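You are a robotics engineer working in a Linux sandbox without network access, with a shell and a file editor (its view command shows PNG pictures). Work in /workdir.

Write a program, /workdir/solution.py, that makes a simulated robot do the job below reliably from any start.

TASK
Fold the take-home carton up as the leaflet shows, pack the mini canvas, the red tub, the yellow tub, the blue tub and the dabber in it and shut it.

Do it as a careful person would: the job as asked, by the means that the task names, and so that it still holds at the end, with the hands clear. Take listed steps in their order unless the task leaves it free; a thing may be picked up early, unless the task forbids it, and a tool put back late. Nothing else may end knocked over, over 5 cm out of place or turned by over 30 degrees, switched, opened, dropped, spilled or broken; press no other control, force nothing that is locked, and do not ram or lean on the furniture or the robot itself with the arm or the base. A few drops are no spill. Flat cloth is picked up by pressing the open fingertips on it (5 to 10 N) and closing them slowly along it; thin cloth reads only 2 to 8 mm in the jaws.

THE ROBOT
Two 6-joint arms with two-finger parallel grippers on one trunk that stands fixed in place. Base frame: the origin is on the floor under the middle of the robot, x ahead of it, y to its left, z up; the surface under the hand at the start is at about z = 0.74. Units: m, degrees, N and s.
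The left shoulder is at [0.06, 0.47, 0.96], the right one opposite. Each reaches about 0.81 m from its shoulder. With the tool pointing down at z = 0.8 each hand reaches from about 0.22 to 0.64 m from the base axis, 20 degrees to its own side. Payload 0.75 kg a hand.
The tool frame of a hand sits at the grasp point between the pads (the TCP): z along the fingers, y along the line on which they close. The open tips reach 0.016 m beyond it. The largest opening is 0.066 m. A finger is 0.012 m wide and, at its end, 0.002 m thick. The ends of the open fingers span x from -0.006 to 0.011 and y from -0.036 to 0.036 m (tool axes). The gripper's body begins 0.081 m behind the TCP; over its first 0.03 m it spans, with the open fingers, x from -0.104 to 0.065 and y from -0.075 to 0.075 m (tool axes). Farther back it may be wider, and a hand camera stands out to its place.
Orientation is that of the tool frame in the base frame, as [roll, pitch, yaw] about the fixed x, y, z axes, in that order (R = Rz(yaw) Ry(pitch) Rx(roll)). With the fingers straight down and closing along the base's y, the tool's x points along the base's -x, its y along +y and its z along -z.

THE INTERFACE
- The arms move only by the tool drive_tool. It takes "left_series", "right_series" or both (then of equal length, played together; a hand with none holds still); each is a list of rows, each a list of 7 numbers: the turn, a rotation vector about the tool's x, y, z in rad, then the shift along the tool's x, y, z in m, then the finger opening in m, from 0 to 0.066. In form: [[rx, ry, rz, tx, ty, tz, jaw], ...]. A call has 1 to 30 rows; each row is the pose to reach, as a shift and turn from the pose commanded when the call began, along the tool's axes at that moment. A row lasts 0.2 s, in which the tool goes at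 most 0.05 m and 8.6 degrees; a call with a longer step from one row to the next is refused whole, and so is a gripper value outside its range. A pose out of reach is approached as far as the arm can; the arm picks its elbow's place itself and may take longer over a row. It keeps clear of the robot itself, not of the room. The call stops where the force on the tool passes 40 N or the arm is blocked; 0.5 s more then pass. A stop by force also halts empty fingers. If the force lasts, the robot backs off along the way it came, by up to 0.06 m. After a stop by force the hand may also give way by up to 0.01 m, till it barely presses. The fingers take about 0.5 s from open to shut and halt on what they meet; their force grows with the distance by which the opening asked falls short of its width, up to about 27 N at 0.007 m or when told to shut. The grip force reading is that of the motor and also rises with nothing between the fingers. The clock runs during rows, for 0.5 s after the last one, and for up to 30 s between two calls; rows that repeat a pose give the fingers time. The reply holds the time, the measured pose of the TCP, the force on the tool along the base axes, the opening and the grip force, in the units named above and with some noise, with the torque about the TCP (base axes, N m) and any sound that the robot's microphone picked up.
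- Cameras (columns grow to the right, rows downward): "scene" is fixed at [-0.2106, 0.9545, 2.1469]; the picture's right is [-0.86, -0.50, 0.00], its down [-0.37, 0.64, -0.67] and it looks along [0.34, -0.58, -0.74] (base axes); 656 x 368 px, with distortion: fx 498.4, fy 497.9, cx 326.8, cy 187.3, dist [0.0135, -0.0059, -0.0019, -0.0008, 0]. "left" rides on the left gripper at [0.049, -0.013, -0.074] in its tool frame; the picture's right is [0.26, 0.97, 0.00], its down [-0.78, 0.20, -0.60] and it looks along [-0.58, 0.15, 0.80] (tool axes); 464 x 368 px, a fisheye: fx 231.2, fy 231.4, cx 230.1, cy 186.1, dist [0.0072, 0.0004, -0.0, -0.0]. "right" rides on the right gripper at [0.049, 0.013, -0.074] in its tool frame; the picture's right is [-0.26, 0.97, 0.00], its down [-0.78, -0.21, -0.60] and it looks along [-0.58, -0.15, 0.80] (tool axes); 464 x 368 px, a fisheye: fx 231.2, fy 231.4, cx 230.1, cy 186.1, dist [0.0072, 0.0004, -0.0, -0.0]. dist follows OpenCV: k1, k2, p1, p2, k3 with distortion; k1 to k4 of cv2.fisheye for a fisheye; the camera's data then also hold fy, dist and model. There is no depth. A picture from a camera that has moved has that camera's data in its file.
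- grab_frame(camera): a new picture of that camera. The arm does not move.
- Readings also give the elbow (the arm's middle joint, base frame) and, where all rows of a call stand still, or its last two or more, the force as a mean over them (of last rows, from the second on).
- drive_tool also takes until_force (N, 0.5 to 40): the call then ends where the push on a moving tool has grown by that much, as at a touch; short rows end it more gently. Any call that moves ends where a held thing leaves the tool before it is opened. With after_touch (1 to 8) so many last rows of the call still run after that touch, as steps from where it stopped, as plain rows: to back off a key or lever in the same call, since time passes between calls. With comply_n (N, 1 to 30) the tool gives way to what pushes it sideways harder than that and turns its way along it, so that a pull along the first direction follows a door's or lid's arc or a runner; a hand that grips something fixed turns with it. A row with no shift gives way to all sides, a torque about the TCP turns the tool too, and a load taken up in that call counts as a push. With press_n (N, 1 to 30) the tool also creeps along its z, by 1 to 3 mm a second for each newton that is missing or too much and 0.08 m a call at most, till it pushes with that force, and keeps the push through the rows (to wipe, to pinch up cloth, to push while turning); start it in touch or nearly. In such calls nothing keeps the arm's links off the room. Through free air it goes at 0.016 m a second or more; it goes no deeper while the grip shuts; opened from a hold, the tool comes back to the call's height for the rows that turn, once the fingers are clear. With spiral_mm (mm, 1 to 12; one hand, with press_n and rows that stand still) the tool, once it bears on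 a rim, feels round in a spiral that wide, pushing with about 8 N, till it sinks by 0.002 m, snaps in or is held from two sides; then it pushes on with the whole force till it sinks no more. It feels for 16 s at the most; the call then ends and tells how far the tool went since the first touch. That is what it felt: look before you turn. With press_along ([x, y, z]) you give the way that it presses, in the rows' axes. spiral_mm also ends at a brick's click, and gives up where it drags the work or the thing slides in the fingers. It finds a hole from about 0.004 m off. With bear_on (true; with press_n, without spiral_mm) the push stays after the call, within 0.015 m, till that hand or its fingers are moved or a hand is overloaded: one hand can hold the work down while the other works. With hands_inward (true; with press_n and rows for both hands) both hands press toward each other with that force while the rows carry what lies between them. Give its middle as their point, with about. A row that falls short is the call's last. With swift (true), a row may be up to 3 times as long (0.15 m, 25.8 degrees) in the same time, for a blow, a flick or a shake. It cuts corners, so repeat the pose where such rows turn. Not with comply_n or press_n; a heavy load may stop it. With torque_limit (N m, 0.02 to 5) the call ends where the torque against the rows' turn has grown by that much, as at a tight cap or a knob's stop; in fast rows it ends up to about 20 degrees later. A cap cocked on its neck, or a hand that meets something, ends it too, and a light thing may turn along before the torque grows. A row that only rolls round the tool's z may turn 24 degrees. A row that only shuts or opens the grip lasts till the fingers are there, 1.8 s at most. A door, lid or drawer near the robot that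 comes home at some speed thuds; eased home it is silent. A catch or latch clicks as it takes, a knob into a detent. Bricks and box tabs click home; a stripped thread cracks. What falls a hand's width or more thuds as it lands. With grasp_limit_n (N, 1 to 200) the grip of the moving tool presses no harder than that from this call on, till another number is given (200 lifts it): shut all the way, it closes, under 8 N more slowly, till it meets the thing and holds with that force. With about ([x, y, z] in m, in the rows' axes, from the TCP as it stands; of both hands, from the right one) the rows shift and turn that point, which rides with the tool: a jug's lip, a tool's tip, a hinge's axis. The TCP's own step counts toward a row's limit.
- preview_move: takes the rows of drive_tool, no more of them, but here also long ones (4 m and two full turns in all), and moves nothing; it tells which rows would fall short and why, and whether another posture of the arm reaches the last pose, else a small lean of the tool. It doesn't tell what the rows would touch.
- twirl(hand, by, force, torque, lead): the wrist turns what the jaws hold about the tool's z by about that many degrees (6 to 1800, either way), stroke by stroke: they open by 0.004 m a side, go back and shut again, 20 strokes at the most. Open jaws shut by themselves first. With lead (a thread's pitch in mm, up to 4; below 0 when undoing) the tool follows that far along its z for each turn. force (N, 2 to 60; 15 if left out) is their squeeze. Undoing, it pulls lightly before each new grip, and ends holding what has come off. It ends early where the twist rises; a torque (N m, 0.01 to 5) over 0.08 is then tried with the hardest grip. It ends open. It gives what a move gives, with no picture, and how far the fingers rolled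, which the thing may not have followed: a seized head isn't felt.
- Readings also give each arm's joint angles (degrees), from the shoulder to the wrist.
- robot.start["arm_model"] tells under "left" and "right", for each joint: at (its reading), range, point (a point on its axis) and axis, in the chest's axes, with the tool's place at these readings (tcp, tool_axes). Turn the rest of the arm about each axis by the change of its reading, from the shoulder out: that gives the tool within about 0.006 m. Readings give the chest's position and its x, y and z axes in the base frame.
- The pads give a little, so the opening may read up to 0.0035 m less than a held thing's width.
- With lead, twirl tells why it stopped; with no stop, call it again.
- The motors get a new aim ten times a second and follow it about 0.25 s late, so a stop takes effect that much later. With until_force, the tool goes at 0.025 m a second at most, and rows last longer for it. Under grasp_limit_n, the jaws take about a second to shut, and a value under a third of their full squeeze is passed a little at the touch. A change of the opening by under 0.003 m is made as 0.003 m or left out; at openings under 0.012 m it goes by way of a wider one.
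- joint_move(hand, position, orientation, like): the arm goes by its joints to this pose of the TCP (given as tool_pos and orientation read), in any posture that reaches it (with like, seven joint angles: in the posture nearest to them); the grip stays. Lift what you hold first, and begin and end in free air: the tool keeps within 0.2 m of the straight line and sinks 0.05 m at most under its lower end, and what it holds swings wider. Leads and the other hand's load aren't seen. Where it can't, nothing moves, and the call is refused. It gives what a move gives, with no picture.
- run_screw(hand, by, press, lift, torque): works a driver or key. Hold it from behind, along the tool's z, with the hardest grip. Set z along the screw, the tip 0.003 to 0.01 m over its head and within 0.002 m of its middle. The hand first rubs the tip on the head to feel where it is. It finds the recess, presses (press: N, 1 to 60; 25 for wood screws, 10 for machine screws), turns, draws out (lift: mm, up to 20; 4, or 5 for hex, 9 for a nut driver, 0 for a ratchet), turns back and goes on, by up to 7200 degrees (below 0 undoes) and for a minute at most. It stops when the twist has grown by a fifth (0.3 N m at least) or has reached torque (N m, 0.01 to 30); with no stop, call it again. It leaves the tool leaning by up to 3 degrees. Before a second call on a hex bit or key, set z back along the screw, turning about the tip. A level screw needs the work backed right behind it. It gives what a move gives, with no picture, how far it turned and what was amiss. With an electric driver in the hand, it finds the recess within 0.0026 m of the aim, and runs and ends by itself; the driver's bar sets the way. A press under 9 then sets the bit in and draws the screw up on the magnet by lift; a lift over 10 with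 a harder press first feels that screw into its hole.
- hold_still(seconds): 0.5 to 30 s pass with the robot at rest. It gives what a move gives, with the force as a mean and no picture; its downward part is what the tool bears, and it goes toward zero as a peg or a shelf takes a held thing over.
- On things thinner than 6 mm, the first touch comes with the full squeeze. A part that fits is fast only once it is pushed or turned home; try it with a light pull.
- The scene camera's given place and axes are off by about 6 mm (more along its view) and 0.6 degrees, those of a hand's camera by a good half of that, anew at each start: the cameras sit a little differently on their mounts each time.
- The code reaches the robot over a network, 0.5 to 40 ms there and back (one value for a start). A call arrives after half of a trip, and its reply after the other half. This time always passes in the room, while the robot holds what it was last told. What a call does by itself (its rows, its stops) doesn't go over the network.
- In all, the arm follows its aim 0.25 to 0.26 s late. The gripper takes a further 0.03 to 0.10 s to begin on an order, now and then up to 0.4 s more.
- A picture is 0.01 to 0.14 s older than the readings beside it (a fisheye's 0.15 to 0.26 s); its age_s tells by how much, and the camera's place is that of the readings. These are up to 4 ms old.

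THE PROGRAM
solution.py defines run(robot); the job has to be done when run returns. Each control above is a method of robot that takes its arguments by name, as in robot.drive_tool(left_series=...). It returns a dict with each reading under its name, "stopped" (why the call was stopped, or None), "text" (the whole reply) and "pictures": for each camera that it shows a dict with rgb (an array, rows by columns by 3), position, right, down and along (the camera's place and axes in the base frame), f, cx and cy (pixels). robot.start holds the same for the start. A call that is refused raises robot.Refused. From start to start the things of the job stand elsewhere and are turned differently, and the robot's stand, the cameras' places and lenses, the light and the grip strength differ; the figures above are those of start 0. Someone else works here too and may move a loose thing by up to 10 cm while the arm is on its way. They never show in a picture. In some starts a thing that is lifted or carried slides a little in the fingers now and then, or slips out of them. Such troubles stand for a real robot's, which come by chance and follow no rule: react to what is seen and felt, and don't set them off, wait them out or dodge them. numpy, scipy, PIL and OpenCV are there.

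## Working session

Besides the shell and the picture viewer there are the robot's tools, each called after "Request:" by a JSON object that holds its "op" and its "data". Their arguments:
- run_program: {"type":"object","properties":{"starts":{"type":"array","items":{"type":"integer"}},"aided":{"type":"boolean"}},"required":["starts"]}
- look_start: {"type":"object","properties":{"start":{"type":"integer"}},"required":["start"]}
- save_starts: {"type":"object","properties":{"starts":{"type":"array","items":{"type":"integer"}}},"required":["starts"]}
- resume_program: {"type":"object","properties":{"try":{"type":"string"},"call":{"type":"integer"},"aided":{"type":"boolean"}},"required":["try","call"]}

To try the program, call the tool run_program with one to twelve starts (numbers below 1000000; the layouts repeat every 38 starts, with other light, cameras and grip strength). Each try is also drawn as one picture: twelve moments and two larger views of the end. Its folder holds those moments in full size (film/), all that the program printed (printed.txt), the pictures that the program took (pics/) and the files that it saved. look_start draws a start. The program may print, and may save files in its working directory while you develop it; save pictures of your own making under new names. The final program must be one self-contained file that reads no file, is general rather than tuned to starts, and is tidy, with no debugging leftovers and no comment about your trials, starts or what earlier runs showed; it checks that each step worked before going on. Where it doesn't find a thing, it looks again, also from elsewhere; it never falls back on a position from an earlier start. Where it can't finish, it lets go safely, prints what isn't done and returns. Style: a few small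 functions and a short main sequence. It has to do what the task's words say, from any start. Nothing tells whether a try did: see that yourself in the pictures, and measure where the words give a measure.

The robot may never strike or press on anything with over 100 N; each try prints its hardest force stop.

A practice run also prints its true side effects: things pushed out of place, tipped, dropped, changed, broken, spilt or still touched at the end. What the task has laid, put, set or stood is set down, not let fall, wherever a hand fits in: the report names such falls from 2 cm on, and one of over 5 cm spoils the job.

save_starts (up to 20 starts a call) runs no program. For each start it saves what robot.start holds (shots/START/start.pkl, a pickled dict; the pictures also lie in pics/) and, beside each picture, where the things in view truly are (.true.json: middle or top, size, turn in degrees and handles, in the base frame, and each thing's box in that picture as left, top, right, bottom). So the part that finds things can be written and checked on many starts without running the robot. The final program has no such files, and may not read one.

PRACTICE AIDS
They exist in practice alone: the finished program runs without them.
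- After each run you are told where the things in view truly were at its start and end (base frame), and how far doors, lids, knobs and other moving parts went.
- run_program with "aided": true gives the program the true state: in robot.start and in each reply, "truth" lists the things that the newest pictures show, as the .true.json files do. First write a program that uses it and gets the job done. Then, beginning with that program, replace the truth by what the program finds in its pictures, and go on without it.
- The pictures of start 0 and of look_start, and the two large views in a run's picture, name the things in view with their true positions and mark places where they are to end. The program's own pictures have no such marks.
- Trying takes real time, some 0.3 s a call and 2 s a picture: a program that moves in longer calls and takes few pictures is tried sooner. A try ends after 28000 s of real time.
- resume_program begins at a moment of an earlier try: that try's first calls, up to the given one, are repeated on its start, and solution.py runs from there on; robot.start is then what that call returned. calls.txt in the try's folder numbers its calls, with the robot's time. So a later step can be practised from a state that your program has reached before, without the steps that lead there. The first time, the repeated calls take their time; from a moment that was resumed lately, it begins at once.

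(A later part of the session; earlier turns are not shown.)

View /workdir/runs/041_start10/film.png

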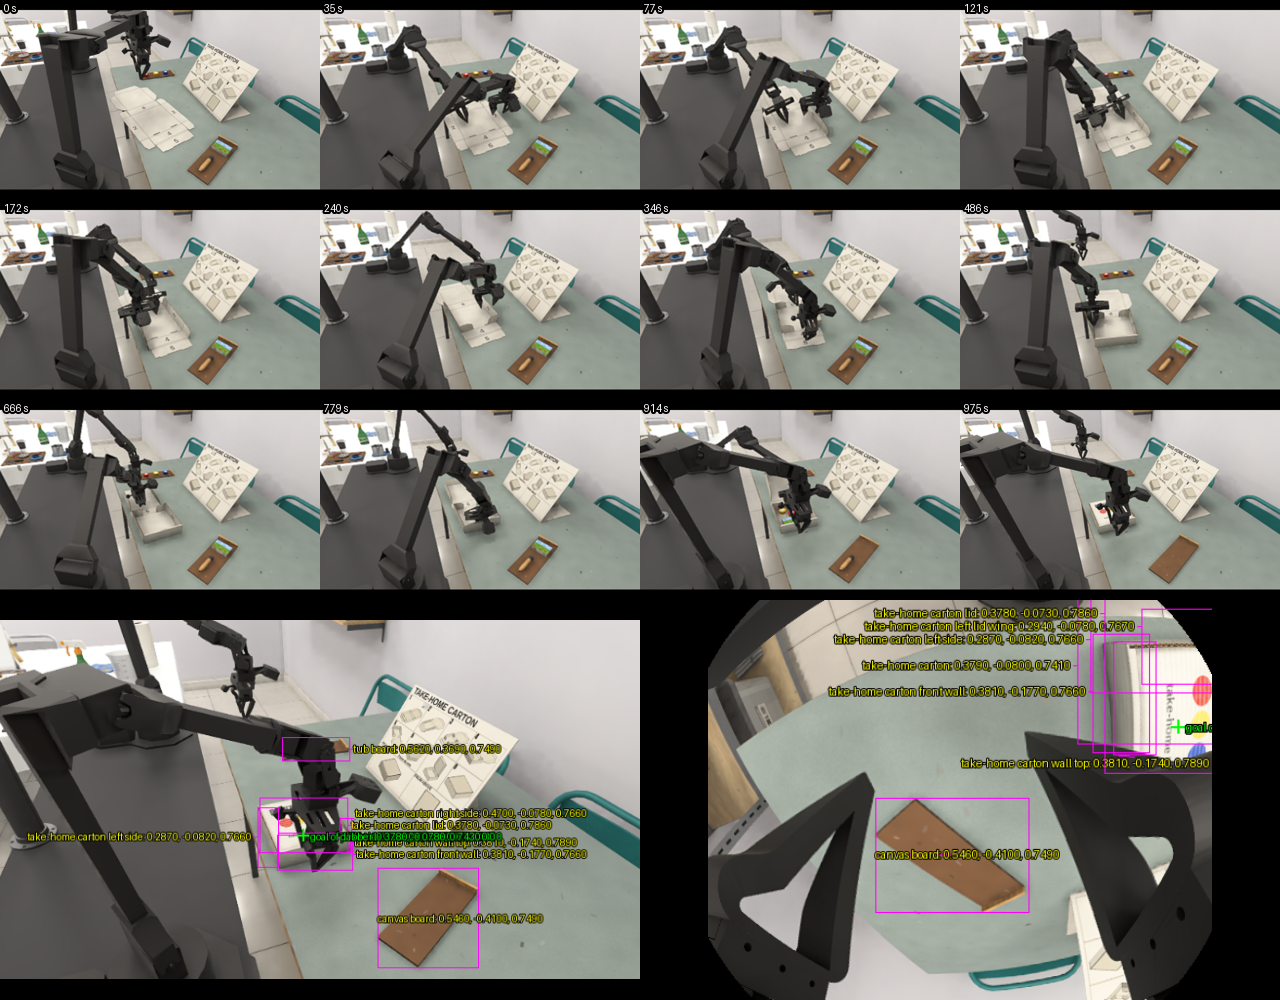

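```bash
cd /workdir && wc -l src/*.py && cat g.sh seg.sh b.sh r.sh && cat src/11_job.py
```

```text
   65 src/01_geo.py
   64 src/02_kin.py
   92 src/03_model.py
   92 src/04_view.py
  135 src/05_track.py
   92 src/06_find.py
  256 src/07_rig.py
  168 src/08_plan.py
  455 src/09_fold.py
  139 src/10_pack.py
  209 src/11_job.py
 1767 total
#!/bin/bash
# very brief log
W=${W:-400} ./f.sh runs/$1/log.txt | sed 's/stopped in row [0-9]* //; s/the force on the tool passed its limit/F/; s/(the readings[^)]*)//; s/; the commanded pose is now the measured one//; s/np.float64//g; s/ hand)/)/; s/\[ */[/; s/  */ /g; s/0\.\([0-9][0-9][0-9]\)/.\1/g; s/start_flap/sf/; s/^ACT //; s/fold_ear/fe/; s/the carton does not look as expected/UNEXP/' | grep -v '^ *!! [0-9]* .*F at\|^ board' | sed 's/^ here \([^;]*\);.*/ here \1/' | cut -c1-${C:-130}
#!/bin/bash
# seg.sh run from to: the log between two marks
awk -v a=$2 -v b=$3 '/^== mark/{on=($3>=a && $3<b)} on' runs/$1/log.txt | sed 's/stopped in row . //; s/the force on the tool passed its limit/F/; s/(the readings.*//; s/np.float64//g' | grep -v '^UPSET.*F at\|^== mark' | cut -c1-${W:-170}
#!/bin/bash
# b.sh "OPT dict" [extra dev files]: development build
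cd /workdir; O=${1:-"{}"}; shift; { cat src/[01]*.py; echo; echo "OPT = $O"; cat dev/lab2.py; for f in "$@"; do cat dev/$f; done; } > solution.py; python3 -m py_compile solution.py
#!/bin/bash
# r.sh try call "OPT" files...
T=$1; N=$2; shift 2; /workdir/b.sh "$@"
python3 - <<PY
import pickle,glob
S=pickle.load(open(sorted(glob.glob('/workdir/runs/$T*'))[0]+'/states.pkl','rb'))
open('/workdir/solution.py','a').write('\nRESUME=($N,%r)\n'%S[$N])
PY
# ---------------------------------------------------------------- The job

GOOD, MOVE_COST, HOPELESS = 4, 2.5, -14

# For each flap: the hand that folds it, its place along the crease, places for the other hand, and how far inside that one holds.
FLAPS = dict(sideR=('right', -15, [0, 15], 134), sideL=('right', -15, [0, 15], 134),
             wingL=('left', 250, [0, -15], 128), wingR=('left', 250, [0, -15], 128),
             flap=('left', 0, [0, -20, 20], 145), front=('right', 0, [0, -20, 20], 140))


def stand(rig, name):
    """The next action toward standing a flap up."""
    hand, along, beside, inside = FLAPS[name]
    angle, height = rig.angle(name), free_edge(rig, name)[0] * sind(free_edge(rig, name)[1])
    if angle > 38:
        apart = np.sign(beside[-1]) * (name != 'flap')
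        return lay(rig, name, hand, along - apart * np.array([30, 45, 10]), (name, along + apart * np.array([55, 35, 75]), inside - 20 * abs(apart)))
    scoops_ahead = rig.tried['scoop'] - rig.tried['start_flap']
    action = start_flap if height < (8 if scoops_ahead > 1 else 4 if scoops_ahead > -2 else 2) else scoop
    return action(rig, name, hand, [along], (name, along + np.array(beside), inside))


def turn_in(rig, name):
    return fold_ear(rig, name, 'right' if name.startswith('fear') else 'left')


def make_front(rig, name):
    wall, lip = rig.angle(name), rig.angle('top', 'inner')
    if wall + lip < 36:
        return stand(rig, name)
    return crease_lip(rig) if lip < 42 - 6 * rig.tried['crease_lip'] else roll_front(rig)


def make_back(rig, name):
    return lift_lid(rig) if rig.angle(name, 'lid') < 5 and rig.tried['lift_lid'] < 2 + rig.tried['raise_back'] else raise_back(rig)


def rolled(rig, name): return min(258, rig.angle(name, 'top', 'inner')) + 5 * min(1, rig.clicks)
def lifted(rig, name): return rig.angle(name, 'lid')
def packed(rig, name): return name in rig.things and in_carton(rig, rig.things[name])
def closed(rig, name): return min(rig.angle('back', name) - 90, rig.angle('back') + 4, rig.angle('flap') + 50)


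# A step takes actions till its progress reaches aim, or after some repeats least. It is taken up again if its progress
# falls below keep before its stage is over. home is where the carton best lies for it.
Step = collections.namedtuple('Step', 'what name action progress aim least keep home')
STAGES = [[*(Step('the sides', name, stand, Rig.angle, 76, 70, 60, (0.39, -0.11, 5)) for name in ('sideR', 'sideL')),
           *(Step('the ears', name, turn_in, Rig.angle, 60, 55, 45, (0.385, -0.07, 6)) for name in ('fearR', 'fearL')),
           *(Step('the ears', name, turn_in, Rig.angle, 84, 76, 0, (0.385, -0.07, 6)) for name in ('bearR', 'bearL')),
           Step('the front wall', 'front', make_front, rolled, 262, 257, 0, (0.4, -0.08, 0))],
          [*(Step('the wings', name, stand, Rig.angle, 88, 85, 80, (0.385, -0.15, 0)) for name in ('wingL', 'wingR')),
           Step('the flap', 'flap', stand, Rig.angle, 55, 50, 40, (0.385, -0.15, 0)),
           *(Step('the back wall', name, turn_in, Rig.angle, 80, 74, 70, (0.385, -0.085, 0)) for name in ('bearR', 'bearL'))],
          [Step('the back wall', 'back', make_back, lifted, 34, 28, 0, (0.385, -0.085, 0))],
          [Step('the ' + name, name, pack, packed, 1, 1, 1, (0.385, -0.085, 0)) for name in PLACES],
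          [Step('the lid', 'lid', shut, closed, 85, 83, 0, (0.385, -0.085, 0))]]


def survey(rig):
    """Finds the blank, the table's edge and the boards."""
    views = views_from(rig, STATIONS[1]) + views_from(rig, STATIONS[0])
    for hand, camera in rig.camera.items():
        camera.tint = table_tint([view for view in views if view.hand == hand])
    T = find(views[:2], carton_shape({}), np.array([0.43, -0.1, TABLE_Z]), 0.2, range(-48, 49, 4), 0.005)[1]
    rig.belief = rig.belief.placed(T)
    if not rig.adopt(views, [rig.belief]):
        recover(rig)
    rig.near_edge, rig.far_edge = table_edge(views), max(rig.far_edge, rig.belief.points()[:, 0].max() + 0.01)
    for view in views[2:]:
        score, T = find([view], [('board', BOARD)], [0.48, 0, TABLE_Z] + 0.41 * OUTWARD[view.hand], 0.22, range(0, 180, 6), 0.004)
        print(f' board {score:.2f}', T[:2, 3].round(3), round(yaw_of(T)), 'edge', round(rig.near_edge, 3)) #dev
        rig.boards += [T] * int(score > 0.25)


def suspected(rig, T):
    """The states in which the last action may have left a carton that lies at about T."""
    loose = rig.belief.placed(T, 0.008).guessing(rig.belief.angles(), 2.5).guessing(rig.locked, 1.5)
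    return [loose.guessing(outcome) for outcome in (*filter(None, rig.outcomes), {})]


def recover(rig):
    """Gets both hands clear, and finds the carton again from one station after another."""
    rig.retreat()
    for station in STATIONS[1:] + STATIONS[:1]:
        try:
            views, was = views_from(rig, station), rig.belief.carton()
        except Upset:
            rig.retreat()
            continue
        T = find(views, carton_shape(rig.belief.angles()), was[:3, 3], 0.15, yaw_of(was) + np.arange(-48, 49, 4), 0.005)[1]
        if rig.adopt(views, suspected(rig, was) + suspected(rig, T)):
            return
    raise GaveUp("the carton can't be made out")


def review(rig):
    """Lifts the hands off the carton and looks at what has become of it."""
    for hand in sorted(HANDS, key=lambda hand: norm(rig.arm[hand].push)):
        rig.withdraw([hand])
    views = rig.views(HANDS)
    if not rig.adopt(views, suspected(rig, rig.belief.carton())):
        raise Upset('the carton does not look as expected')
    before = rig.belief.angles() #dev
    rig.belief = rig.belief.mended(views, rig.locked)
    for n in HINGES: abs(before[n] - rig.angle(n)) > 6 and print('MENDED', n, round(before[n]), round(rig.angle(n)), rig.truth.get(n, {}).get('now')) #dev


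def perform(rig, plan):
    rig.doing = plan.__name__
    try:
        next(plan, None)
        if rig.outcomes:
            review(rig)
    except Upset as why:
        print('UPSET', rig.robot.n, why) #dev
        recover(rig)
    rig.report() #dev
    rig.tried[rig.doing] += 1
    rig.outcomes = []


def rating(rig, plan):
    rig.doing = plan.__name__
    return next(plan)


def move_carton(rig, target):
    return (carry if max(rig.angle('sideL'), rig.angle('sideR')) > 55 else slide)(rig, target)


def better_place(rig, step, score):
    """A free place near the step's home where its next action would go clearly better than here, if there is one."""
    real, here = rig.belief, rig.belief.carton()
    card, home = apply(inv(here), real.points()[::5]), np.array([max(step.home[0], rig.near_edge + 0.09), *step.home[1:]])
    def at(cell): return on_table(*home + np.multiply(cell, [0.02, 0.02, 10]))
    def free(T): return rig.off_boards(apply(T, card)) > 6 and T[0, 3] > rig.near_edge + 0.05 and apply(T, card)[:, 0].max() < rig.far_edge

    cells = [cell for cell in itertools.product(range(-2, 4), range(-5, 6), range(-3, 4)) if free(at(cell)) and free(between(here, at(cell), 0.6))]
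    values, best = {}, (0, 0, 0)
    while cells and len(values) < 10 and values.get(best, -np.inf) < GOOD:
        cell = min(cells, key=lambda cell: norm(np.subtract(cell, best)) + 0.3 * norm(cell))
        cells.remove(cell)
        rig.belief = real.placed(at(cell))
        value, rig.belief = rating(rig, step.action(rig, step.name)), real
        values[cell] = min(value, rating(rig, move_carton(rig, at(cell))) + GOOD) if value > score + MOVE_COST else value
        best = max(values, key=values.get)
    print(f' here {score:.1f};', *(f'{cell} {value:.1f}'.replace(', ', ',') for cell, value in values.items())) #dev
    return at(best) if values.get(best, -np.inf) > score + MOVE_COST else None


def attempt(rig, step):
    """Takes a step's next action, after moving the carton if the arms can't do it well where it lies."""
    for may_move in (True, True, False):
        mark(rig, step) #dev
        plan = step.action(rig, step.name)
        score = rating(rig, plan)
        target = better_place(rig, step, score) if may_move and score < GOOD - MOVE_COST else None
        if target is None:
            break
        move = move_carton(rig, target)
        rating(rig, move)
        print('MOVE', move.__name__, target[:2, 3].round(3), round(yaw_of(target))) #dev
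        perform(rig, move)
    if score < HOPELESS:
        raise GaveUp(f'the hands have no way to get at {step.what}')
    print('ACT', step.name, plan.__name__, round(score, 1)) #dev
    perform(rig, plan)


def work_through(rig, stage):
    """Works at the first step of a stage that is not done, or has come undone, till none is left."""
    tried = collections.defaultdict(collections.Counter)
    while True:
        step = next((step for step in stage if step.progress(rig, step.name) < rig.bars.get(step, step.aim)), None)
        rig.bars.update({done: done.keep for done in stage[:stage.index(step) if step else None]})
        if step is None:
            return
        rig.tried = tried[step]
        if rig.tried['attempts'] >= 20:
            raise GaveUp(f'{step.what} failed time after time')
        rig.tried['attempts'] += 1
        attempt(rig, step)
        rig.bars[step] = np.interp(rig.tried[rig.doing], [1, 3], [step.aim, step.least])


def stand_back(rig):
    """Puts back whatever is still held, and parks the hands."""
    try:
        for hand, arm in rig.arm.items():
            if arm.load:
                rig.travel({hand: raised(arm.load.taken_at, 50)})
                set_down(rig, hand, arm.load.taken_at)
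        rig.withdraw()
        rig.travel({})
    except Upset:
        rig.retreat()


def run(robot):
    rig = Rig(robot)
    try:
        survey(rig)
        for stage in STAGES:
            work_through(rig, stage)
            rig.locked = TRAY
    except (GaveUp, Upset) as why:
        to_do = (step.what for stage in STAGES for step in stage if rig.bars.get(step) != step.keep)
        print(f'Stopped: {why}. Not done:', ', '.join(dict.fromkeys(to_do)))
    stand_back(rig)
```

```bash
cd /workdir && cat src/09_fold.py
```

```text
# ---------------------------------------------------------------- Folding
# Each action first plans and yields its score; only if it is taken further does it move the arms. Before it touches the
# carton it tells the rig which crease angles it may leave behind.

CREASE_MOMENT = 170.
OVERBEND = dict(side=149, front=141, wing=172, flap=114)


def moment(angle, rest):
    """What it takes, in N mm, to hold a crease at an angle."""
    return CREASE_MOMENT * np.clip((angle - rest) / (14 + max(rest, 0) / 1.5), 0, 1)


def span(name):
    return SPAN[name.rstrip('LR')]


def expect(rig, name, *angles, **others):
    rig.outcomes = [{name: angle, **others} for angle in angles]


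def moved(move, row, push=STILL):
    return move @ row[0], row[1], move[:3, :3] @ row[2] + push


def swung(rig, name, row, angle):
    """A row carried round a crease that lies on the table."""
    carton = rig.belief.carton()
    point, turn = apply(carton, PANELS[name][1]), rot(carton[:3, :3] @ PANELS[name][2], angle)
    return moved(pose(turn, point - turn @ point), row)


def grip_row(st, radius, gap=0., clear=0.):
    """The fingers on both faces of a standing flap."""
    angle = st.rig.angle(st.name)
    p = (radius + clear) * way(angle)
    return st.row(0, p.real, p.imag - 1.4, gap, angle - 90)


def slide(rig, target):
    """Puts a fingertip into two opposite notches of the flat blank, and takes it over the table between them."""
    notches = {'left': ('back', -104, 54.5, 8.5, 17), 'right': ('front', 94.6, 57.7, 13, 9)}

    def row(st, out, height, force=0.):
        _, along, seat, dx, dy = notches[st.hand]
        k = st.along / along
        return st.row(0, seat + out * dx, height, 0, y=k * out * dy, push=-force * np.array([0.84, 0.54 * k, 1]))

    def stance(hand, k, beside=()):
        def path(st): return [moved(m, row(st, 0.5, 0)) for m in (np.eye(4), target @ inv(rig.belief.carton()))]
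        st = choose(rig, hand, notches[hand][0], path, [k * notches[hand][1]], (0, -12, -24, -34), (-30, -15, 0, 15, 30), 0.08, beside)
        before, after = (apply(T, TIP)[0] - rig.near_edge for T, _, _ in path(st))
        st.score -= 30 * (before < 0.01 and after > max(-0.01, before))
        return st, path(st)

    pairs = [(right, stance('left', k, rows)[0]) for k in (1, -1) for right, rows in [stance('right', k)]]
    both = max(pairs, key=lambda pair: min(st.score for st in pair))
    yield min(st.score for st in both) if max(rig.belief.angles().values()) < 25 else -np.inf
    approach(rig, {st: (row(st, 1, 0), 50) for st in both})
    rig.enter({st.hand: row(st, 1, 10) for st in both}, 0.003)
    rig.outcomes = [{}]
    rig.drive({st.hand: [row(st, 1, -2.8, 0.5), row(st, 0.5, -2.8, 1.5), row(st, 0, -2.8, 2)] for st in both})
    move = target @ inv(rig.belief.carton())
    drag = {hand: unit((move @ rig.wanted(hand) - rig.wanted(hand))[:3, 3]) for hand in HANDS}
    rig.drive({st.hand: [moved(move, row(st, 0, -2.8, 2), drag[st.hand])] for st in both}, 0.012, 2.5)
    rig.belief = rig.belief.placed(target)
    rig.drive({st.hand: [moved(move, row(st, *at)) for at in ((0.25, -1), (0.7, 4), (0.7, 15))] for st in both})


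def carry(rig, target):
    """Takes the carton by a standing side and draws it over the table."""
    def path(st):
        move, held = target @ inv(rig.belief.carton()), grip_row(st, 26)
        over = [moved(raised(m, 3), held) for m in (np.eye(4), move)] + [moved(move, held)]
        return [grip_row(st, 26, 30)], [held] * 2, over, [moved(move, grip_row(st, 26, 30, clear)) for clear in (0, 40)]

    st = max((choose(rig, hand, name, lambda st: sum(path(st), []), [along], cost=0.05) for name in ('sideL', 'sideR') if rig.angle(name) > 55
              for hand, along in (('right', 20), ('left', 45))), key=lambda st: st.score)
    yield st.score
    approach(rig, {st: (path(st)[0][0], 40)})
    first, grip, over, off = path(st)
    st.enter(first[0])
    rig.outcomes = [{}]
    rig.drive({st.hand: grip}, grasp_limit_n=16)
    rig.drive({st.hand: over}, 0.015, 3)
    rig.belief = rig.belief.placed(target)
    rig.drive({st.hand: off})


def free_edge(rig, name):
    """How far a flap's free edge is from its crease, and at what angle. The front wall's is that of its lip."""
    parts = ('front', 'top', 'inner') if name == 'front' else (name,)
    edge = sum(span(part) * way(rig.angle(*parts[:k + 1])) for k, part in enumerate(parts))
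    return abs(edge), np.angle(edge, deg=True)


def edge_row(st, angle, overlap=0., inward=0., up=0., down=0., back=0., lift=0.):
    """The outer finger against a flap's cut edge, with the tip by overlap below it. inward and up push in the flap's axes."""
    edge = (free_edge(st.rig, st.name)[0] - 1.4j) * way(max(0, angle))
    push = (-inward + 1j * up) * way(angle) - 1j * down
    x = edge.real + back + overlap * np.tan(np.radians(max(-12, angle - 90)))
    return st.row(1, x, edge.imag - 1.4 - overlap + lift, 62, push=np.array([push.real, 0, push.imag]))


def start_flap(rig, name, hand, alongs, hold):
    """Lifts a flat flap by the friction of a fingertip on its cut edge, so that it stays a little off the table."""
    length = free_edge(rig, name)[0]
    push = np.clip(370 / length, 5.5, 8.5) + rig.tried['start_flap'] % 3

    def rise(st, *angles): return [edge_row(st, angle, 0, push, moment(angle, 0) / length) for angle in angles]

    team = Team(rig, hand, name, lambda st: rise(st, 0, 22, 45), alongs, hold, tilts=(-7,), leans=(-16, -8, 0, 8, 16), cost=0.5)
    yield team.score
    st = team.worker
    team.begin(edge_row(st, 0, back=5, lift=5), reading=29)
    st.enter(edge_row(st, 0, back=7, lift=6))
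    st.look()
    st.enter(edge_row(st, 0, back=5, lift=4))
    expect(rig, name, 2, 10, 20)
    team.work([edge_row(st, 0, down=down, back=back) for down, back in ((3.5, 4), (7, 3))])
    team.work([edge_row(st, 0, 0, share * push, 0, 7, back) for share, back in ((0, -1), (0.7, 0), (1, 0), (1, 0))], tag='edge')
    team.work([edge_row(st, 0, 0, push, 0, 3.5)] + rise(st, 1, 4, 9, 16, 24, 33, 42, 44, 44), tag='up')
    team.work([edge_row(st, 25, 0, 0.7 * push), edge_row(st, 18, back=4), edge_row(st, 18, back=14)])


def scoop(rig, name, hand, alongs, hold):
    """Gets under a started flap's edge and stands it up."""
    team = Team(rig, hand, name, lambda st: [edge_row(st, angle, angle / 8) for angle in (0, 45, 98)], alongs, hold,
                tilts=(-7,), leans=(-25, -16, -8, 0, 8, 16, 25), cost=0.3)
    yield min(team.score, next(lay(rig, name, hand, alongs, hold))) if name == 'sideR' else team.score
    st, (length, start) = team.worker, free_edge(rig, name)
    under = np.clip(length * sind(start) - 1, 0, 13)

    def at(angle, load=1., more=0., **place):
        inward = np.interp(angle, [25, 45, 70, 90], [7, 5, 2, 0]) * (48 / length) ** 0.5 + more
        return edge_row(st, angle, np.interp(angle, [52, 85], [under, 13]), load * inward, load * moment(angle, start) / length, **place)

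    team.begin(at(start, 0, back=5, lift=5))
    st.enter(at(start, 0, back=6, lift=3))
    expect(rig, name, start, 14, 28, 45, 58)
    team.work([at(start, 0, back=4), at(start, 0, back=-1), at(start), at(start + 2), at(start + 6)], tag='edge')
    more = 0.
    for angles in np.array_split(steps(start + 11, max(start + 20, 56), 6), 2):
        more = np.clip(more + 0.6 * (norm(team.arm.push) - 1.8 * team.arm.grip), -1, 4)
        team.work([at(angle, more=more) for angle in angles], tag='scoop')
    team.work([at(angle) for angle in (*steps(angles[-1] + 7, 98, 8), 98)], 4, tag='scoop')
    rig.wait(1.5)
    team.work([st.row(1, 12, length - 6, 62), st.row(1, length / 2, length + 14, 62), st.row(1, length + 8, length + 10, 62)])


def lay(rig, name, hand, alongs, hold):
    """Presses a raised flap over with the back of the shut fingers, so far that it springs back to where it is wanted."""
    length, top = span(name), min(172, OVERBEND[name.rstrip('LR')] + 3 * min(3, rig.tried['lay']))

    def path(st, start):
        def at(angle, load=1., back=0., lift=0.):
            tilt = np.clip((angle - 80) / 2, max(st.tilt, -12), 18)
            face = max(angle, 112 + tilt)
            p = (length - 1.4j) * way(angle) - np.interp(angle, [90, 130], [17, 9]) * way(face) + 2.2 * sind(face)
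            force = load * moment(angle, start) / length / cosd(face - angle) * np.interp(angle, [125, 135], [1, 1.25])
            return st.row(-1, p.real + back, p.imag - 1.4 + lift, 0, tilt - st.tilt, force * np.array([-sind(face), 0, cosd(face)]))
        return at(start, 0, 8), [at(angle) for angle in (*steps(start, top, 11), top)], [at(0.8 * top, 0.4), at(0.58 * top, 0), at(0.52 * top, 0, 6, 25)]

    team = Team(rig, hand, name, lambda st: path(st, 50)[1], alongs, hold, tilts=(-10, 0))
    yield team.score
    team.begin(path(team.worker, rig.angle(name))[0])
    first, over, back = path(team.worker, rig.angle(name))
    team.worker.enter(first)
    ears = {ear + name[-1]: -13 for ear in ('fear', 'bear') if name.startswith('side')}
    expect(rig, name, 8, 45, 63, 83, 96, **ears)
    team.work(over, 4, tag='lay')
    rig.wait(3.5)
    team.work(back)


def fold_ear(rig, name, hand, height=21):
    """The inner finger walks an ear round its crease. A back ear is then squeezed against its side wall, to clear the back wall's way;
    a front ear is left to spring against the front wall."""
    side, squeezes = 'side' + name[-1], 4 * (name.startswith('bear') or rig.tried['fold_ear'] > 1)
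    along = 93.3 if name.startswith('bear') else -93.3
    on = Y * np.sign(along) * (1 if name[-1] == 'R' else -1)

    def path(st):
        wall, start = rig.angle(side), rig.angle(name)
        up, out = np.array([cosd(wall), 0, sind(wall)]), np.array([sind(wall), 0, -cosd(wall)])

        def at(angle, load=1., lift=0.):
            radius, face = np.interp(angle, [0, 70, 130], [47, 39, 37]), cosd(angle) * out + sind(angle) * on
            p = (height + lift) * up + radius * (cosd(angle) * on - sind(angle) * out) + face * (1.4 + st.bulge(-1, -face, 44 - height))
            force = -load * 0.3 * moment(angle, start) / radius * (face if angle < 95 else 1.3 * on)
            return st.row(-1, p[0], p[2] - 1.4, np.clip(4 - p @ out + np.interp(angle, [70, 110], [15, 0]), 12, 66), push=force, y=p[1])

        inside = height * up - 5 * out
        pinch = [st.row(-1, inside[0], inside[2] - 1.4, 7, y=-31 * on[1], jaw=0)] * 2 if squeezes else []
        return [at(start - 14, 0)] + [at(angle) for angle in steps(start, 135, 13)], pinch, [at(135, 0.7), at(110, 0.3), at(68, 0), at(62, 0, 35)]

    def prop(st): return 1.4 + st.bulge(1, X, 46 / cosd(st.lean)) - 47 * cosd(84)

    team = Team(rig, hand, side, lambda st: sum(path(st)[:2], []), [along], (side, [-k * along for k in (0.6, 0.35, 0.8)], prop), (0, -15, 12),
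                tilts=(-15, -8, 0), leans=(-42, *LEANS, 42))
    yield team.score
    team.begin(path(team.worker)[0][0])
    around, pinch, back = path(team.worker)
    team.worker.enter(around[0])
    expect(rig, name, -8, 20, 45, 68, 88, **{side: rig.angle(side)})
    team.work(around[1:], 6, tag=name)
    for _ in range(squeezes):
        team.work(pinch, grasp_limit_n=16, tag='pinch')
        if team.arm.gap < 0.002 or team.arm.grip > 12:
            break
    rig.wait(1.5)
    team.work(back)


def crease_lip(rig):
    """Takes the lip of the half raised front wall by its faces, pushes the wall down on the table by it and bends it over."""
    def path(st):
        def at(wall, lip, gap=0., clear=0., down=0., tilt=None):
            p = (SPAN['front'] - 2) * way(wall) + clear * way(wall + lip)
            return st.row(0, p.real, p.imag - 1.4, gap, (wall + lip - 90 if tilt is None else tilt) - st.tilt, -down * Z)
        wall, lip, end = rig.angle('front'), rig.angle('top', 'inner'), st.tilt + 90
        first = max(wall + lip, 60)
        around = [at(wall, lip, 50, clear, tilt=first - 90) for clear in (64, 0)]
        bend = [at(angle, first - angle, down=4) for angle in np.linspace(wall, 8, 5)] + [at(7, angle - 7, down=5) for angle in np.linspace(first, end, 5)]
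        return (around, [at(wall, lip, tilt=first - 90)] * 2, bend,
                [at(8, 0.7 * end, down=4)] + [at(32, 0.52 * end, *off) for off in ((0, 0), (44, 0), (44, 58))])

    st = max((choose(rig, hand, 'front', lambda st: sum(path(st), []), [0], (26, 18), (0, -8, 8, -18, 18)) for hand in HANDS), key=lambda st: st.score)
    yield st.score
    approach(rig, {st: (path(st)[0][0], 10)})
    (over, first), grip, bend, off = path(st)
    st.enter(over)
    st.enter(first)
    rig.outcomes = [dict(front=front, top=top, inner=inner) for front, top, inner in ((16, 52, 2), (16, 28, 2), (16, 75, 2), (38, 52, 2), (40, 5, 2))]
    rig.drive({st.hand: grip}, grasp_limit_n=14)
    rig.state('grip', st.hand) #dev
    rig.drive({st.hand: bend[:5]})
    rig.state('down', st.hand) #dev
    rig.drive({st.hand: bend[5:]})
    rig.state('bend', st.hand) #dev
    rig.wait(3)
    rig.drive({st.hand: off})


def raised_row(row, mm):
    return raised(row[0], mm), *row[1:]


def lip_row(st, wall, lip, overlap, tilt, gap, inward=0., down=0., back=0.):
    """The inner fingertip on the outside of what hangs on a wall (the front's lip or the lid), by overlap short of its end.
    The outer one stands by gap behind the wall; with no gap the fingers are shut."""
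    top, length = (SPAN['top'], SPAN['inner']) if st.name == 'front' else (0, SPAN['lid'])
    edge, slope = SPAN[st.name] * way(wall) + top * way(wall + lip / 2) + (length - 1.4j) * way(wall + lip), max(wall + lip, 112 + tilt)
    p = edge - min(overlap, (edge.imag - 2) / max(sind(slope), 0.01)) * way(slope) + back
    gap = 0 if gap is None else np.clip(gap + (1.4 + (p * way(-wall)).imag) / sind(wall - tilt), 0, 64)
    return st.row(-1, p.real, p.imag - 1.4, gap, tilt, np.array([-inward, 0, -down]))


# Arguments of lip_row: wall, lip, overlap, tilt, gap, inward, down.
RAISE = [(30, 20, 22, -45, None, 0.5, 0), (55, 12, 22, -45, None, 0.5, 0), (72, 10, 30, -48, None, 0.5, 0), (78, 10, 100, -50, None, 1, 0),
         (80, 10, 158, -50, None, 2, 0), (89, 10, 162, -50, None, 3, 0)]
AJAR = 66
TRAY = dict.fromkeys(('sideL', 'sideR', 'fearL', 'fearR', 'front', 'top', 'inner'), 90)
CLOSED = dict.fromkeys(('bearL', 'bearR', 'back', 'lid', 'wingL', 'wingR', 'flap'), 90)


def wall_row(st, angle, load=1., back=0.):
    """The shut fingers behind the top of the front wall."""
    top = (SPAN['front'] - 1.4j) * way(angle)
    p = top - min(11, top.imag - 2) * way(max(angle, 66)) + back
    force = load * moment(angle, st.rig.angle('front')) / 42 * 1j * way(max(angle, 55))
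    return st.row(-1, p.real, p.imag - 1.4, 0, -46, np.array([force.real, 0, force.imag]))


def roll_path(st):
    """The inner finger turns the lip over and presses the ears down with it, which stands the sides up. The outer one jams them
    with the wall, so that the lip can let the ears spring back. Then the inner one rolls the lip down and hooks its edge."""
    def at(wall, lip, gap=0, jam=0., load=1., back=0.):
        overlap, tilt, inward, down = (np.interp(wall + lip, [100, 148, 170, 197, 215], column)
                                       for column in ([19, 19, 21, 25, 17], [-44, -56, -42, -18, -6], [1, 3, 0, 0, 1], [0, 1.5, 4, 7, 6]))
        return lip_row(st, wall, lip, overlap, tilt, gap, load * max(jam, inward), load * down, back)

    wall, lip = max(32, st.rig.angle('front')), st.rig.angle('top', 'inner')
    if lip < 135:
        rows = [at(wall, lip, 30, 0, 0, back) for back in (-12j * way(wall + lip), 0)]
        rows += [at(angle, lip + more, gap) for angle, more, gap in ((58, 8, 26), (68, 14, 18), (76, 16, 9), (82, 14, 0), (86, 12, 0)) if angle > wall]
        rows += [at(87, angle) for angle in (82, 96, 98) if angle > lip + 18]
        rows += [at(90, angle, 0, jam) for angle, jam in ((90, 9), (80, 10), (64, 10), (64, 10), (80, 9), (93, 6), (108, 3), (125, 0)) if angle > lip]
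    else:
        rows = [st.row(-1, -38, z, 50) for z in (60, 28)]
    return rows + [st.row(-1, -29.6, z, 31, push=np.array([-1, 0, -down]), jaw=30) for z, down in ((20, 6), (10, 6), (1, 4), (0, 3))]


def roll_front(rig):
    """Stands the front wall up, rolls it over the ears and squeezes it till its tabs click into their slots."""
    team = Team(rig, 'right', 'front', roll_path, [0], ('front', [0, -20, 20, -40, 40], 150), later=TRAY, leans=(-18, -8, 0, 8))
    yield team.score
    st, arm = team.worker, team.arm
    def astride(z, gap, down=0.): return st.row(0, -3.4, z, gap, push=-down * Z)
    def squeeze(jaw): team.work([st.row(1, 1.4, 0, max(9.6, arm.gap * 1000 - 3), push=-2 * Z, jaw=jaw)] * 2, grasp_limit_n=200, tag=f'jaw {jaw:.1f}')

    team.begin(roll_path(st)[0])
    if rig.angle('front') < 32:
        wall, lip = rig.angle('front'), dict(top=rig.angle('top'), inner=rig.angle('inner'))
        rig.drive({st.hand: [raised_row(wall_row(st, wall, 0, 40), 40)]})
        st.enter(wall_row(st, wall, 0, 14))
        expect(rig, 'front', 16, 30, 44, **lip)
        team.work([wall_row(st, angle) for angle in (*steps(wall, 88, 10), 88)], 4, tag='wall')
        rig.wait(2)
        team.work([wall_row(st, 60, 0), wall_row(st, 45, 0, 15), raised_row(wall_row(st, 45, 0, 20), 50)])
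        st.look(guesses=rig.outcomes, shift=0.005)
    first, *over = roll_path(st)
    st.enter(first)
    rig.outcomes = [TRAY] + [dict(zip(('front', 'top', 'inner'), angles)) for angles in ((80, 75, 65), (60, 60, 45), (50, 40, 20), (30, 15, 8), (10, 0, 0))]
    team.work(over, 2, tag='over')
    team.work([st.row(1, 1.4, 0, jaw, push=-2 * Z) for jaw in (25, 20, 16)], tag='pinch')
    while arm.gap > 0.0091 and arm.jaw > 0.002:
        squeeze(arm.jaw * 1000 - 3.1)
    for jaw in min(8.6, arm.gap * 1000) + np.array([0.4, -2.8, 0.4]):
        squeeze(jaw)
    team.work([astride(0, 14, 2), astride(0, 24, 2), astride(4, 24), astride(50, 30), astride(85, 66)], tag='up')
    st.look(guesses=rig.outcomes, shift=0.005)
    if rig.angle('front', 'top', 'inner') > 250:
        st.enter(astride(58, 0))
        team.work([astride(49, 0, 4)])
        bear(rig, st.hand, 30)
        team.work([astride(50, 0), astride(60, 0)])


def lift_lid(rig, top=56):
    """Takes the lid's flap and lifts the lid by it, pulling it straight, so that it stays off the table."""
    def path(st):
        grip = grip_row(st, 20)
        up = [swung(rig, 'back', (*grip[:2], 2.5 * st.frame[:3, 0]), angle) for angle in (*np.linspace(4, top, 9), 0.7 * top, 0.4 * top)]
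        return [grip_row(st, 20, 30, 45), grip_row(st, 20, 30)], [grip] * 2, up, [swung(rig, 'back', grip_row(st, 20, 34, clear), 0.4 * top) for clear in (0, 0, 50)]

    team = Team(rig, 'left', 'flap', lambda st: sum(path(st), []), [0], ('sideL', [-30, -10], 91))
    yield team.score
    team.begin(path(team.worker)[0][0], 10, 18)
    around, grip, up, off = path(team.worker)
    for row in around:
        team.worker.enter(row)
    rig.outcomes = [dict(back=back, lid=lid, flap=rig.angle('flap')) for back, lid in ((0, 0), (10, -2), (5, 12), (20, 0))]
    team.work(grip, grasp_limit_n=12, tag='grip')
    team.work(up, tag='lid')
    team.work(off)


def lid_path(st):
    """The shut fingers get under the lid's end, slide down to its crease as it rises, and press the back wall against its ears."""
    wall, lid = st.rig.angle('back'), st.rig.angle('lid')
    if wall + lid > 86:
        return [lip_row(st, wall, lid, 170, -48, None, back=32)] + [lip_row(st, angle, lid + 4, 170, -48, None, 3) for angle in steps(wall, 90, 10)[1:]]
    behind_flap = 18 + SPAN['flap'] * max(0, cosd(wall + lid + st.rig.angle('flap')))
    rows = [lip_row(st, wall, lid, 22, -45, None, back=back) for back in (behind_flap, 0)]
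    return rows + [lip_row(st, *row) for row in RAISE if row[0] + row[1] > wall + lid + 2]


def raise_back(rig):
    """Stands the back wall up against its ears, and lets it come back as far as it will."""
    team = Team(rig, 'left', 'back', lid_path, [0], ('sideL', [-30, -10], 91), later=dict(back=90, lid=30), leans=(0, *LEANS))
    yield team.score
    st = team.worker
    team.begin(lid_path(st)[0], 50, 18)
    first, *rows = lid_path(st)
    st.enter(first)
    rig.outcomes = [dict(back=back, lid=lid) for back, lid in ((46, 2), (35, 18), (36, 0), (20, 15), (8, 35), (10, 0))]
    team.work(rows, 3, tag='raise')
    rig.wait(2.5)
    team.work([lip_row(st, *at, -45, None) for at in ((80, 8, 150), (72, 8, 80), (55, 6, 40))] + [st.row(-1, 190, 170, 0, -45), st.row(-1, 190, 240, 0, -35)])


def lid_row(st, lid, down=0., inward=0., clear=0., tilt=-37., gap=64):
    """The inner fingertip on the lid, and the outer one behind the back wall."""
    p = 46.6j + (min(54, 50 / sind(lid)) - 1.4j) * way(90 + lid) + clear * (1 + 1j)
    return st.row(-1, p.real, p.imag, gap, tilt, np.array([-inward, 0, -down]))


def before_wall(st, x, z=38, gap=0):
    return st.row(1, x, z, gap, -45)


def watching(st):
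    """A row from which the hand's camera sees the whole front of the carton."""
    T, jaw, push = before_wall(st, 70, 90, 66)
    return shifted(T, 0.05 * T[:3, 0]), jaw, push


def tuck_row(st, lid, flap, push=0., down=0.):
    """The back of the shut fingers on the outside of the lid's flap."""
    p = SPAN['lid'] * way(90 - lid) - 193 + 46.6j + (30 + 3.5j) * way(90 - lid - flap)
    return st.row(1, p.real, p.imag, 0, -34, np.array([-push, 0, -down]))


def tuck(rig, front, back):
    """The right hand presses the flap in and takes it down behind the front wall, while the left one backs the carton."""
    lid, rest = rig.angle('back', 'lid') - 90, rig.angle('flap')
    front.enter(tuck_row(front, lid, rest - 22))
    rig.state('first', 'right', 'left') #dev
    for part in ([(lid, rest, 0, 0), (lid, 85, 2.5, 0), (lid, 100, 4, 0)], [(max(lid, 73), 114, 7, 0.5)], [(78, 112, 7.5, 1), (81, 109, 7.5, 2), (82, 108, 6, 3)]):
        rig.drive({'right': [tuck_row(front, *at) for at in part], 'left': [lid_row(back, AJAR + at[0] - lid, 3 + at[3], at[2]) for at in part]}, 0.012)
        for arm in rig.arm.values():
            arm.catch_up(0.5, 1)
        rig.state('tuck', 'right', 'left', both=1) #dev
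    rig.drive({'right': [tuck_row(front, 82, 104, 3, 3)] * 2, 'left': [lid_row(back, 86, 9, 3)] * 2})
    rig.state('tuck', 'right', 'left', both=1) #dev
    rig.drive({'right': [before_wall(front, -7, 52), before_wall(front, 10, 62), watching(front)], 'left': [lid_row(back, 84, 5, push) for push in (3, 1, 0)]})
    rig.state('in', 'right', 'left') #dev


def shut(rig, _):
    """The left hand swings the lid over, while the right one backs the carton; the flap is tucked in, and the lid pressed home.
    The flap springs against the front wall, and that keeps the lid shut."""
    def swing(st):
        lid = np.clip(rig.angle('lid') + 10, 38, AJAR)
        over = [lip_row(st, 90, lid - 8, 145, -46, None, 2.5, 1)]
        astride = [lid_row(st, lid, 2.5, 2, tilt=lid - 83, gap=gap) for gap in (0, 64)]
        return lid_path(st) + over + astride + [lid_row(st, angle, 3, 1.5, tilt=tilt) for angle, tilt in np.linspace((lid, lid - 83), (AJAR, -37), 4)[1:]]

    def look(*guesses):
        rig.belief = rig.belief.guessing(dict(back=89), 1).guessing(dict(flap=rest), 3)
        rig.check(*HANDS, guesses=guesses, shift=0.004)
        for st in (front, back):
            st.locate(rig.belief.frames())

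    leans = (0, -8, 8, -18, 18)
    front = choose(rig, 'right', 'front', lambda st: [before_wall(st, 2), watching(st), tuck_row(st, AJAR, 50), tuck_row(st, 83, 108, 9)], [0], leans=leans)
    back = choose(rig, 'left', 'back', lambda st: swing(st) + [lid_row(st, 90, 10)], [0], leans=leans, later=CLOSED)
    yield min(front.score, back.score)
    approach(rig, {front: (before_wall(front, 8), 40), back: (swing(back)[0], 50)})
    (first, *rows), rest = swing(back), rig.angle('flap')
    rig.enter({'right': before_wall(front, 8), 'left': first})
    front.enter(before_wall(front, 2.5))
    rig.outcomes = [CLOSED] + [dict(back=wall, lid=lid, flap=rest) for wall, lid in ((88, 82), (72, 70), (52, 52), (48, 35), (44, 12))]
    for k in range(0, len(rows), 3):
        rig.drive({'left': rows[k:k + 3]})
        rig.state('swing', 'left', 'right') #dev
        if (rig.tool('left') - rig.wanted('left'))[2, 3] > 0.012:
            rig.drive({'left': [lid_row(back, 40, clear=clear) for clear in (0, 10, 40)]})
            raise Upset('the lid is blocked')
        rig.arm['left'].catch_up(0.4, 1)
    rig.drive({'right': [before_wall(front, 25), watching(front)], 'left': [lid_row(back, AJAR, 3.5)] * 2})
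    look(*(dict(lid=AJAR + more) for more in (-14, -7, 0, 7, 15)))
    mark(rig, 'ajar') #dev
    if 52 < rig.angle('lid') < 77:
        tuck(rig, front, back)
        look(dict(lid=85, flap=92), dict(lid=77, flap=85), dict(lid=80, flap=50))
    if rig.angle('lid', 'flap') > 160:
        rig.drive({'left': [lid_row(back, 90, 6), lid_row(back, 90, 10)]})
        rig.state('home', 'left') #dev
        rig.wait(5)
    rig.drive({'left': [lid_row(back, min(88, rig.angle('lid')), clear=clear) for clear in (3, 15, 45)]})
    rig.state('off', 'left') #dev
```

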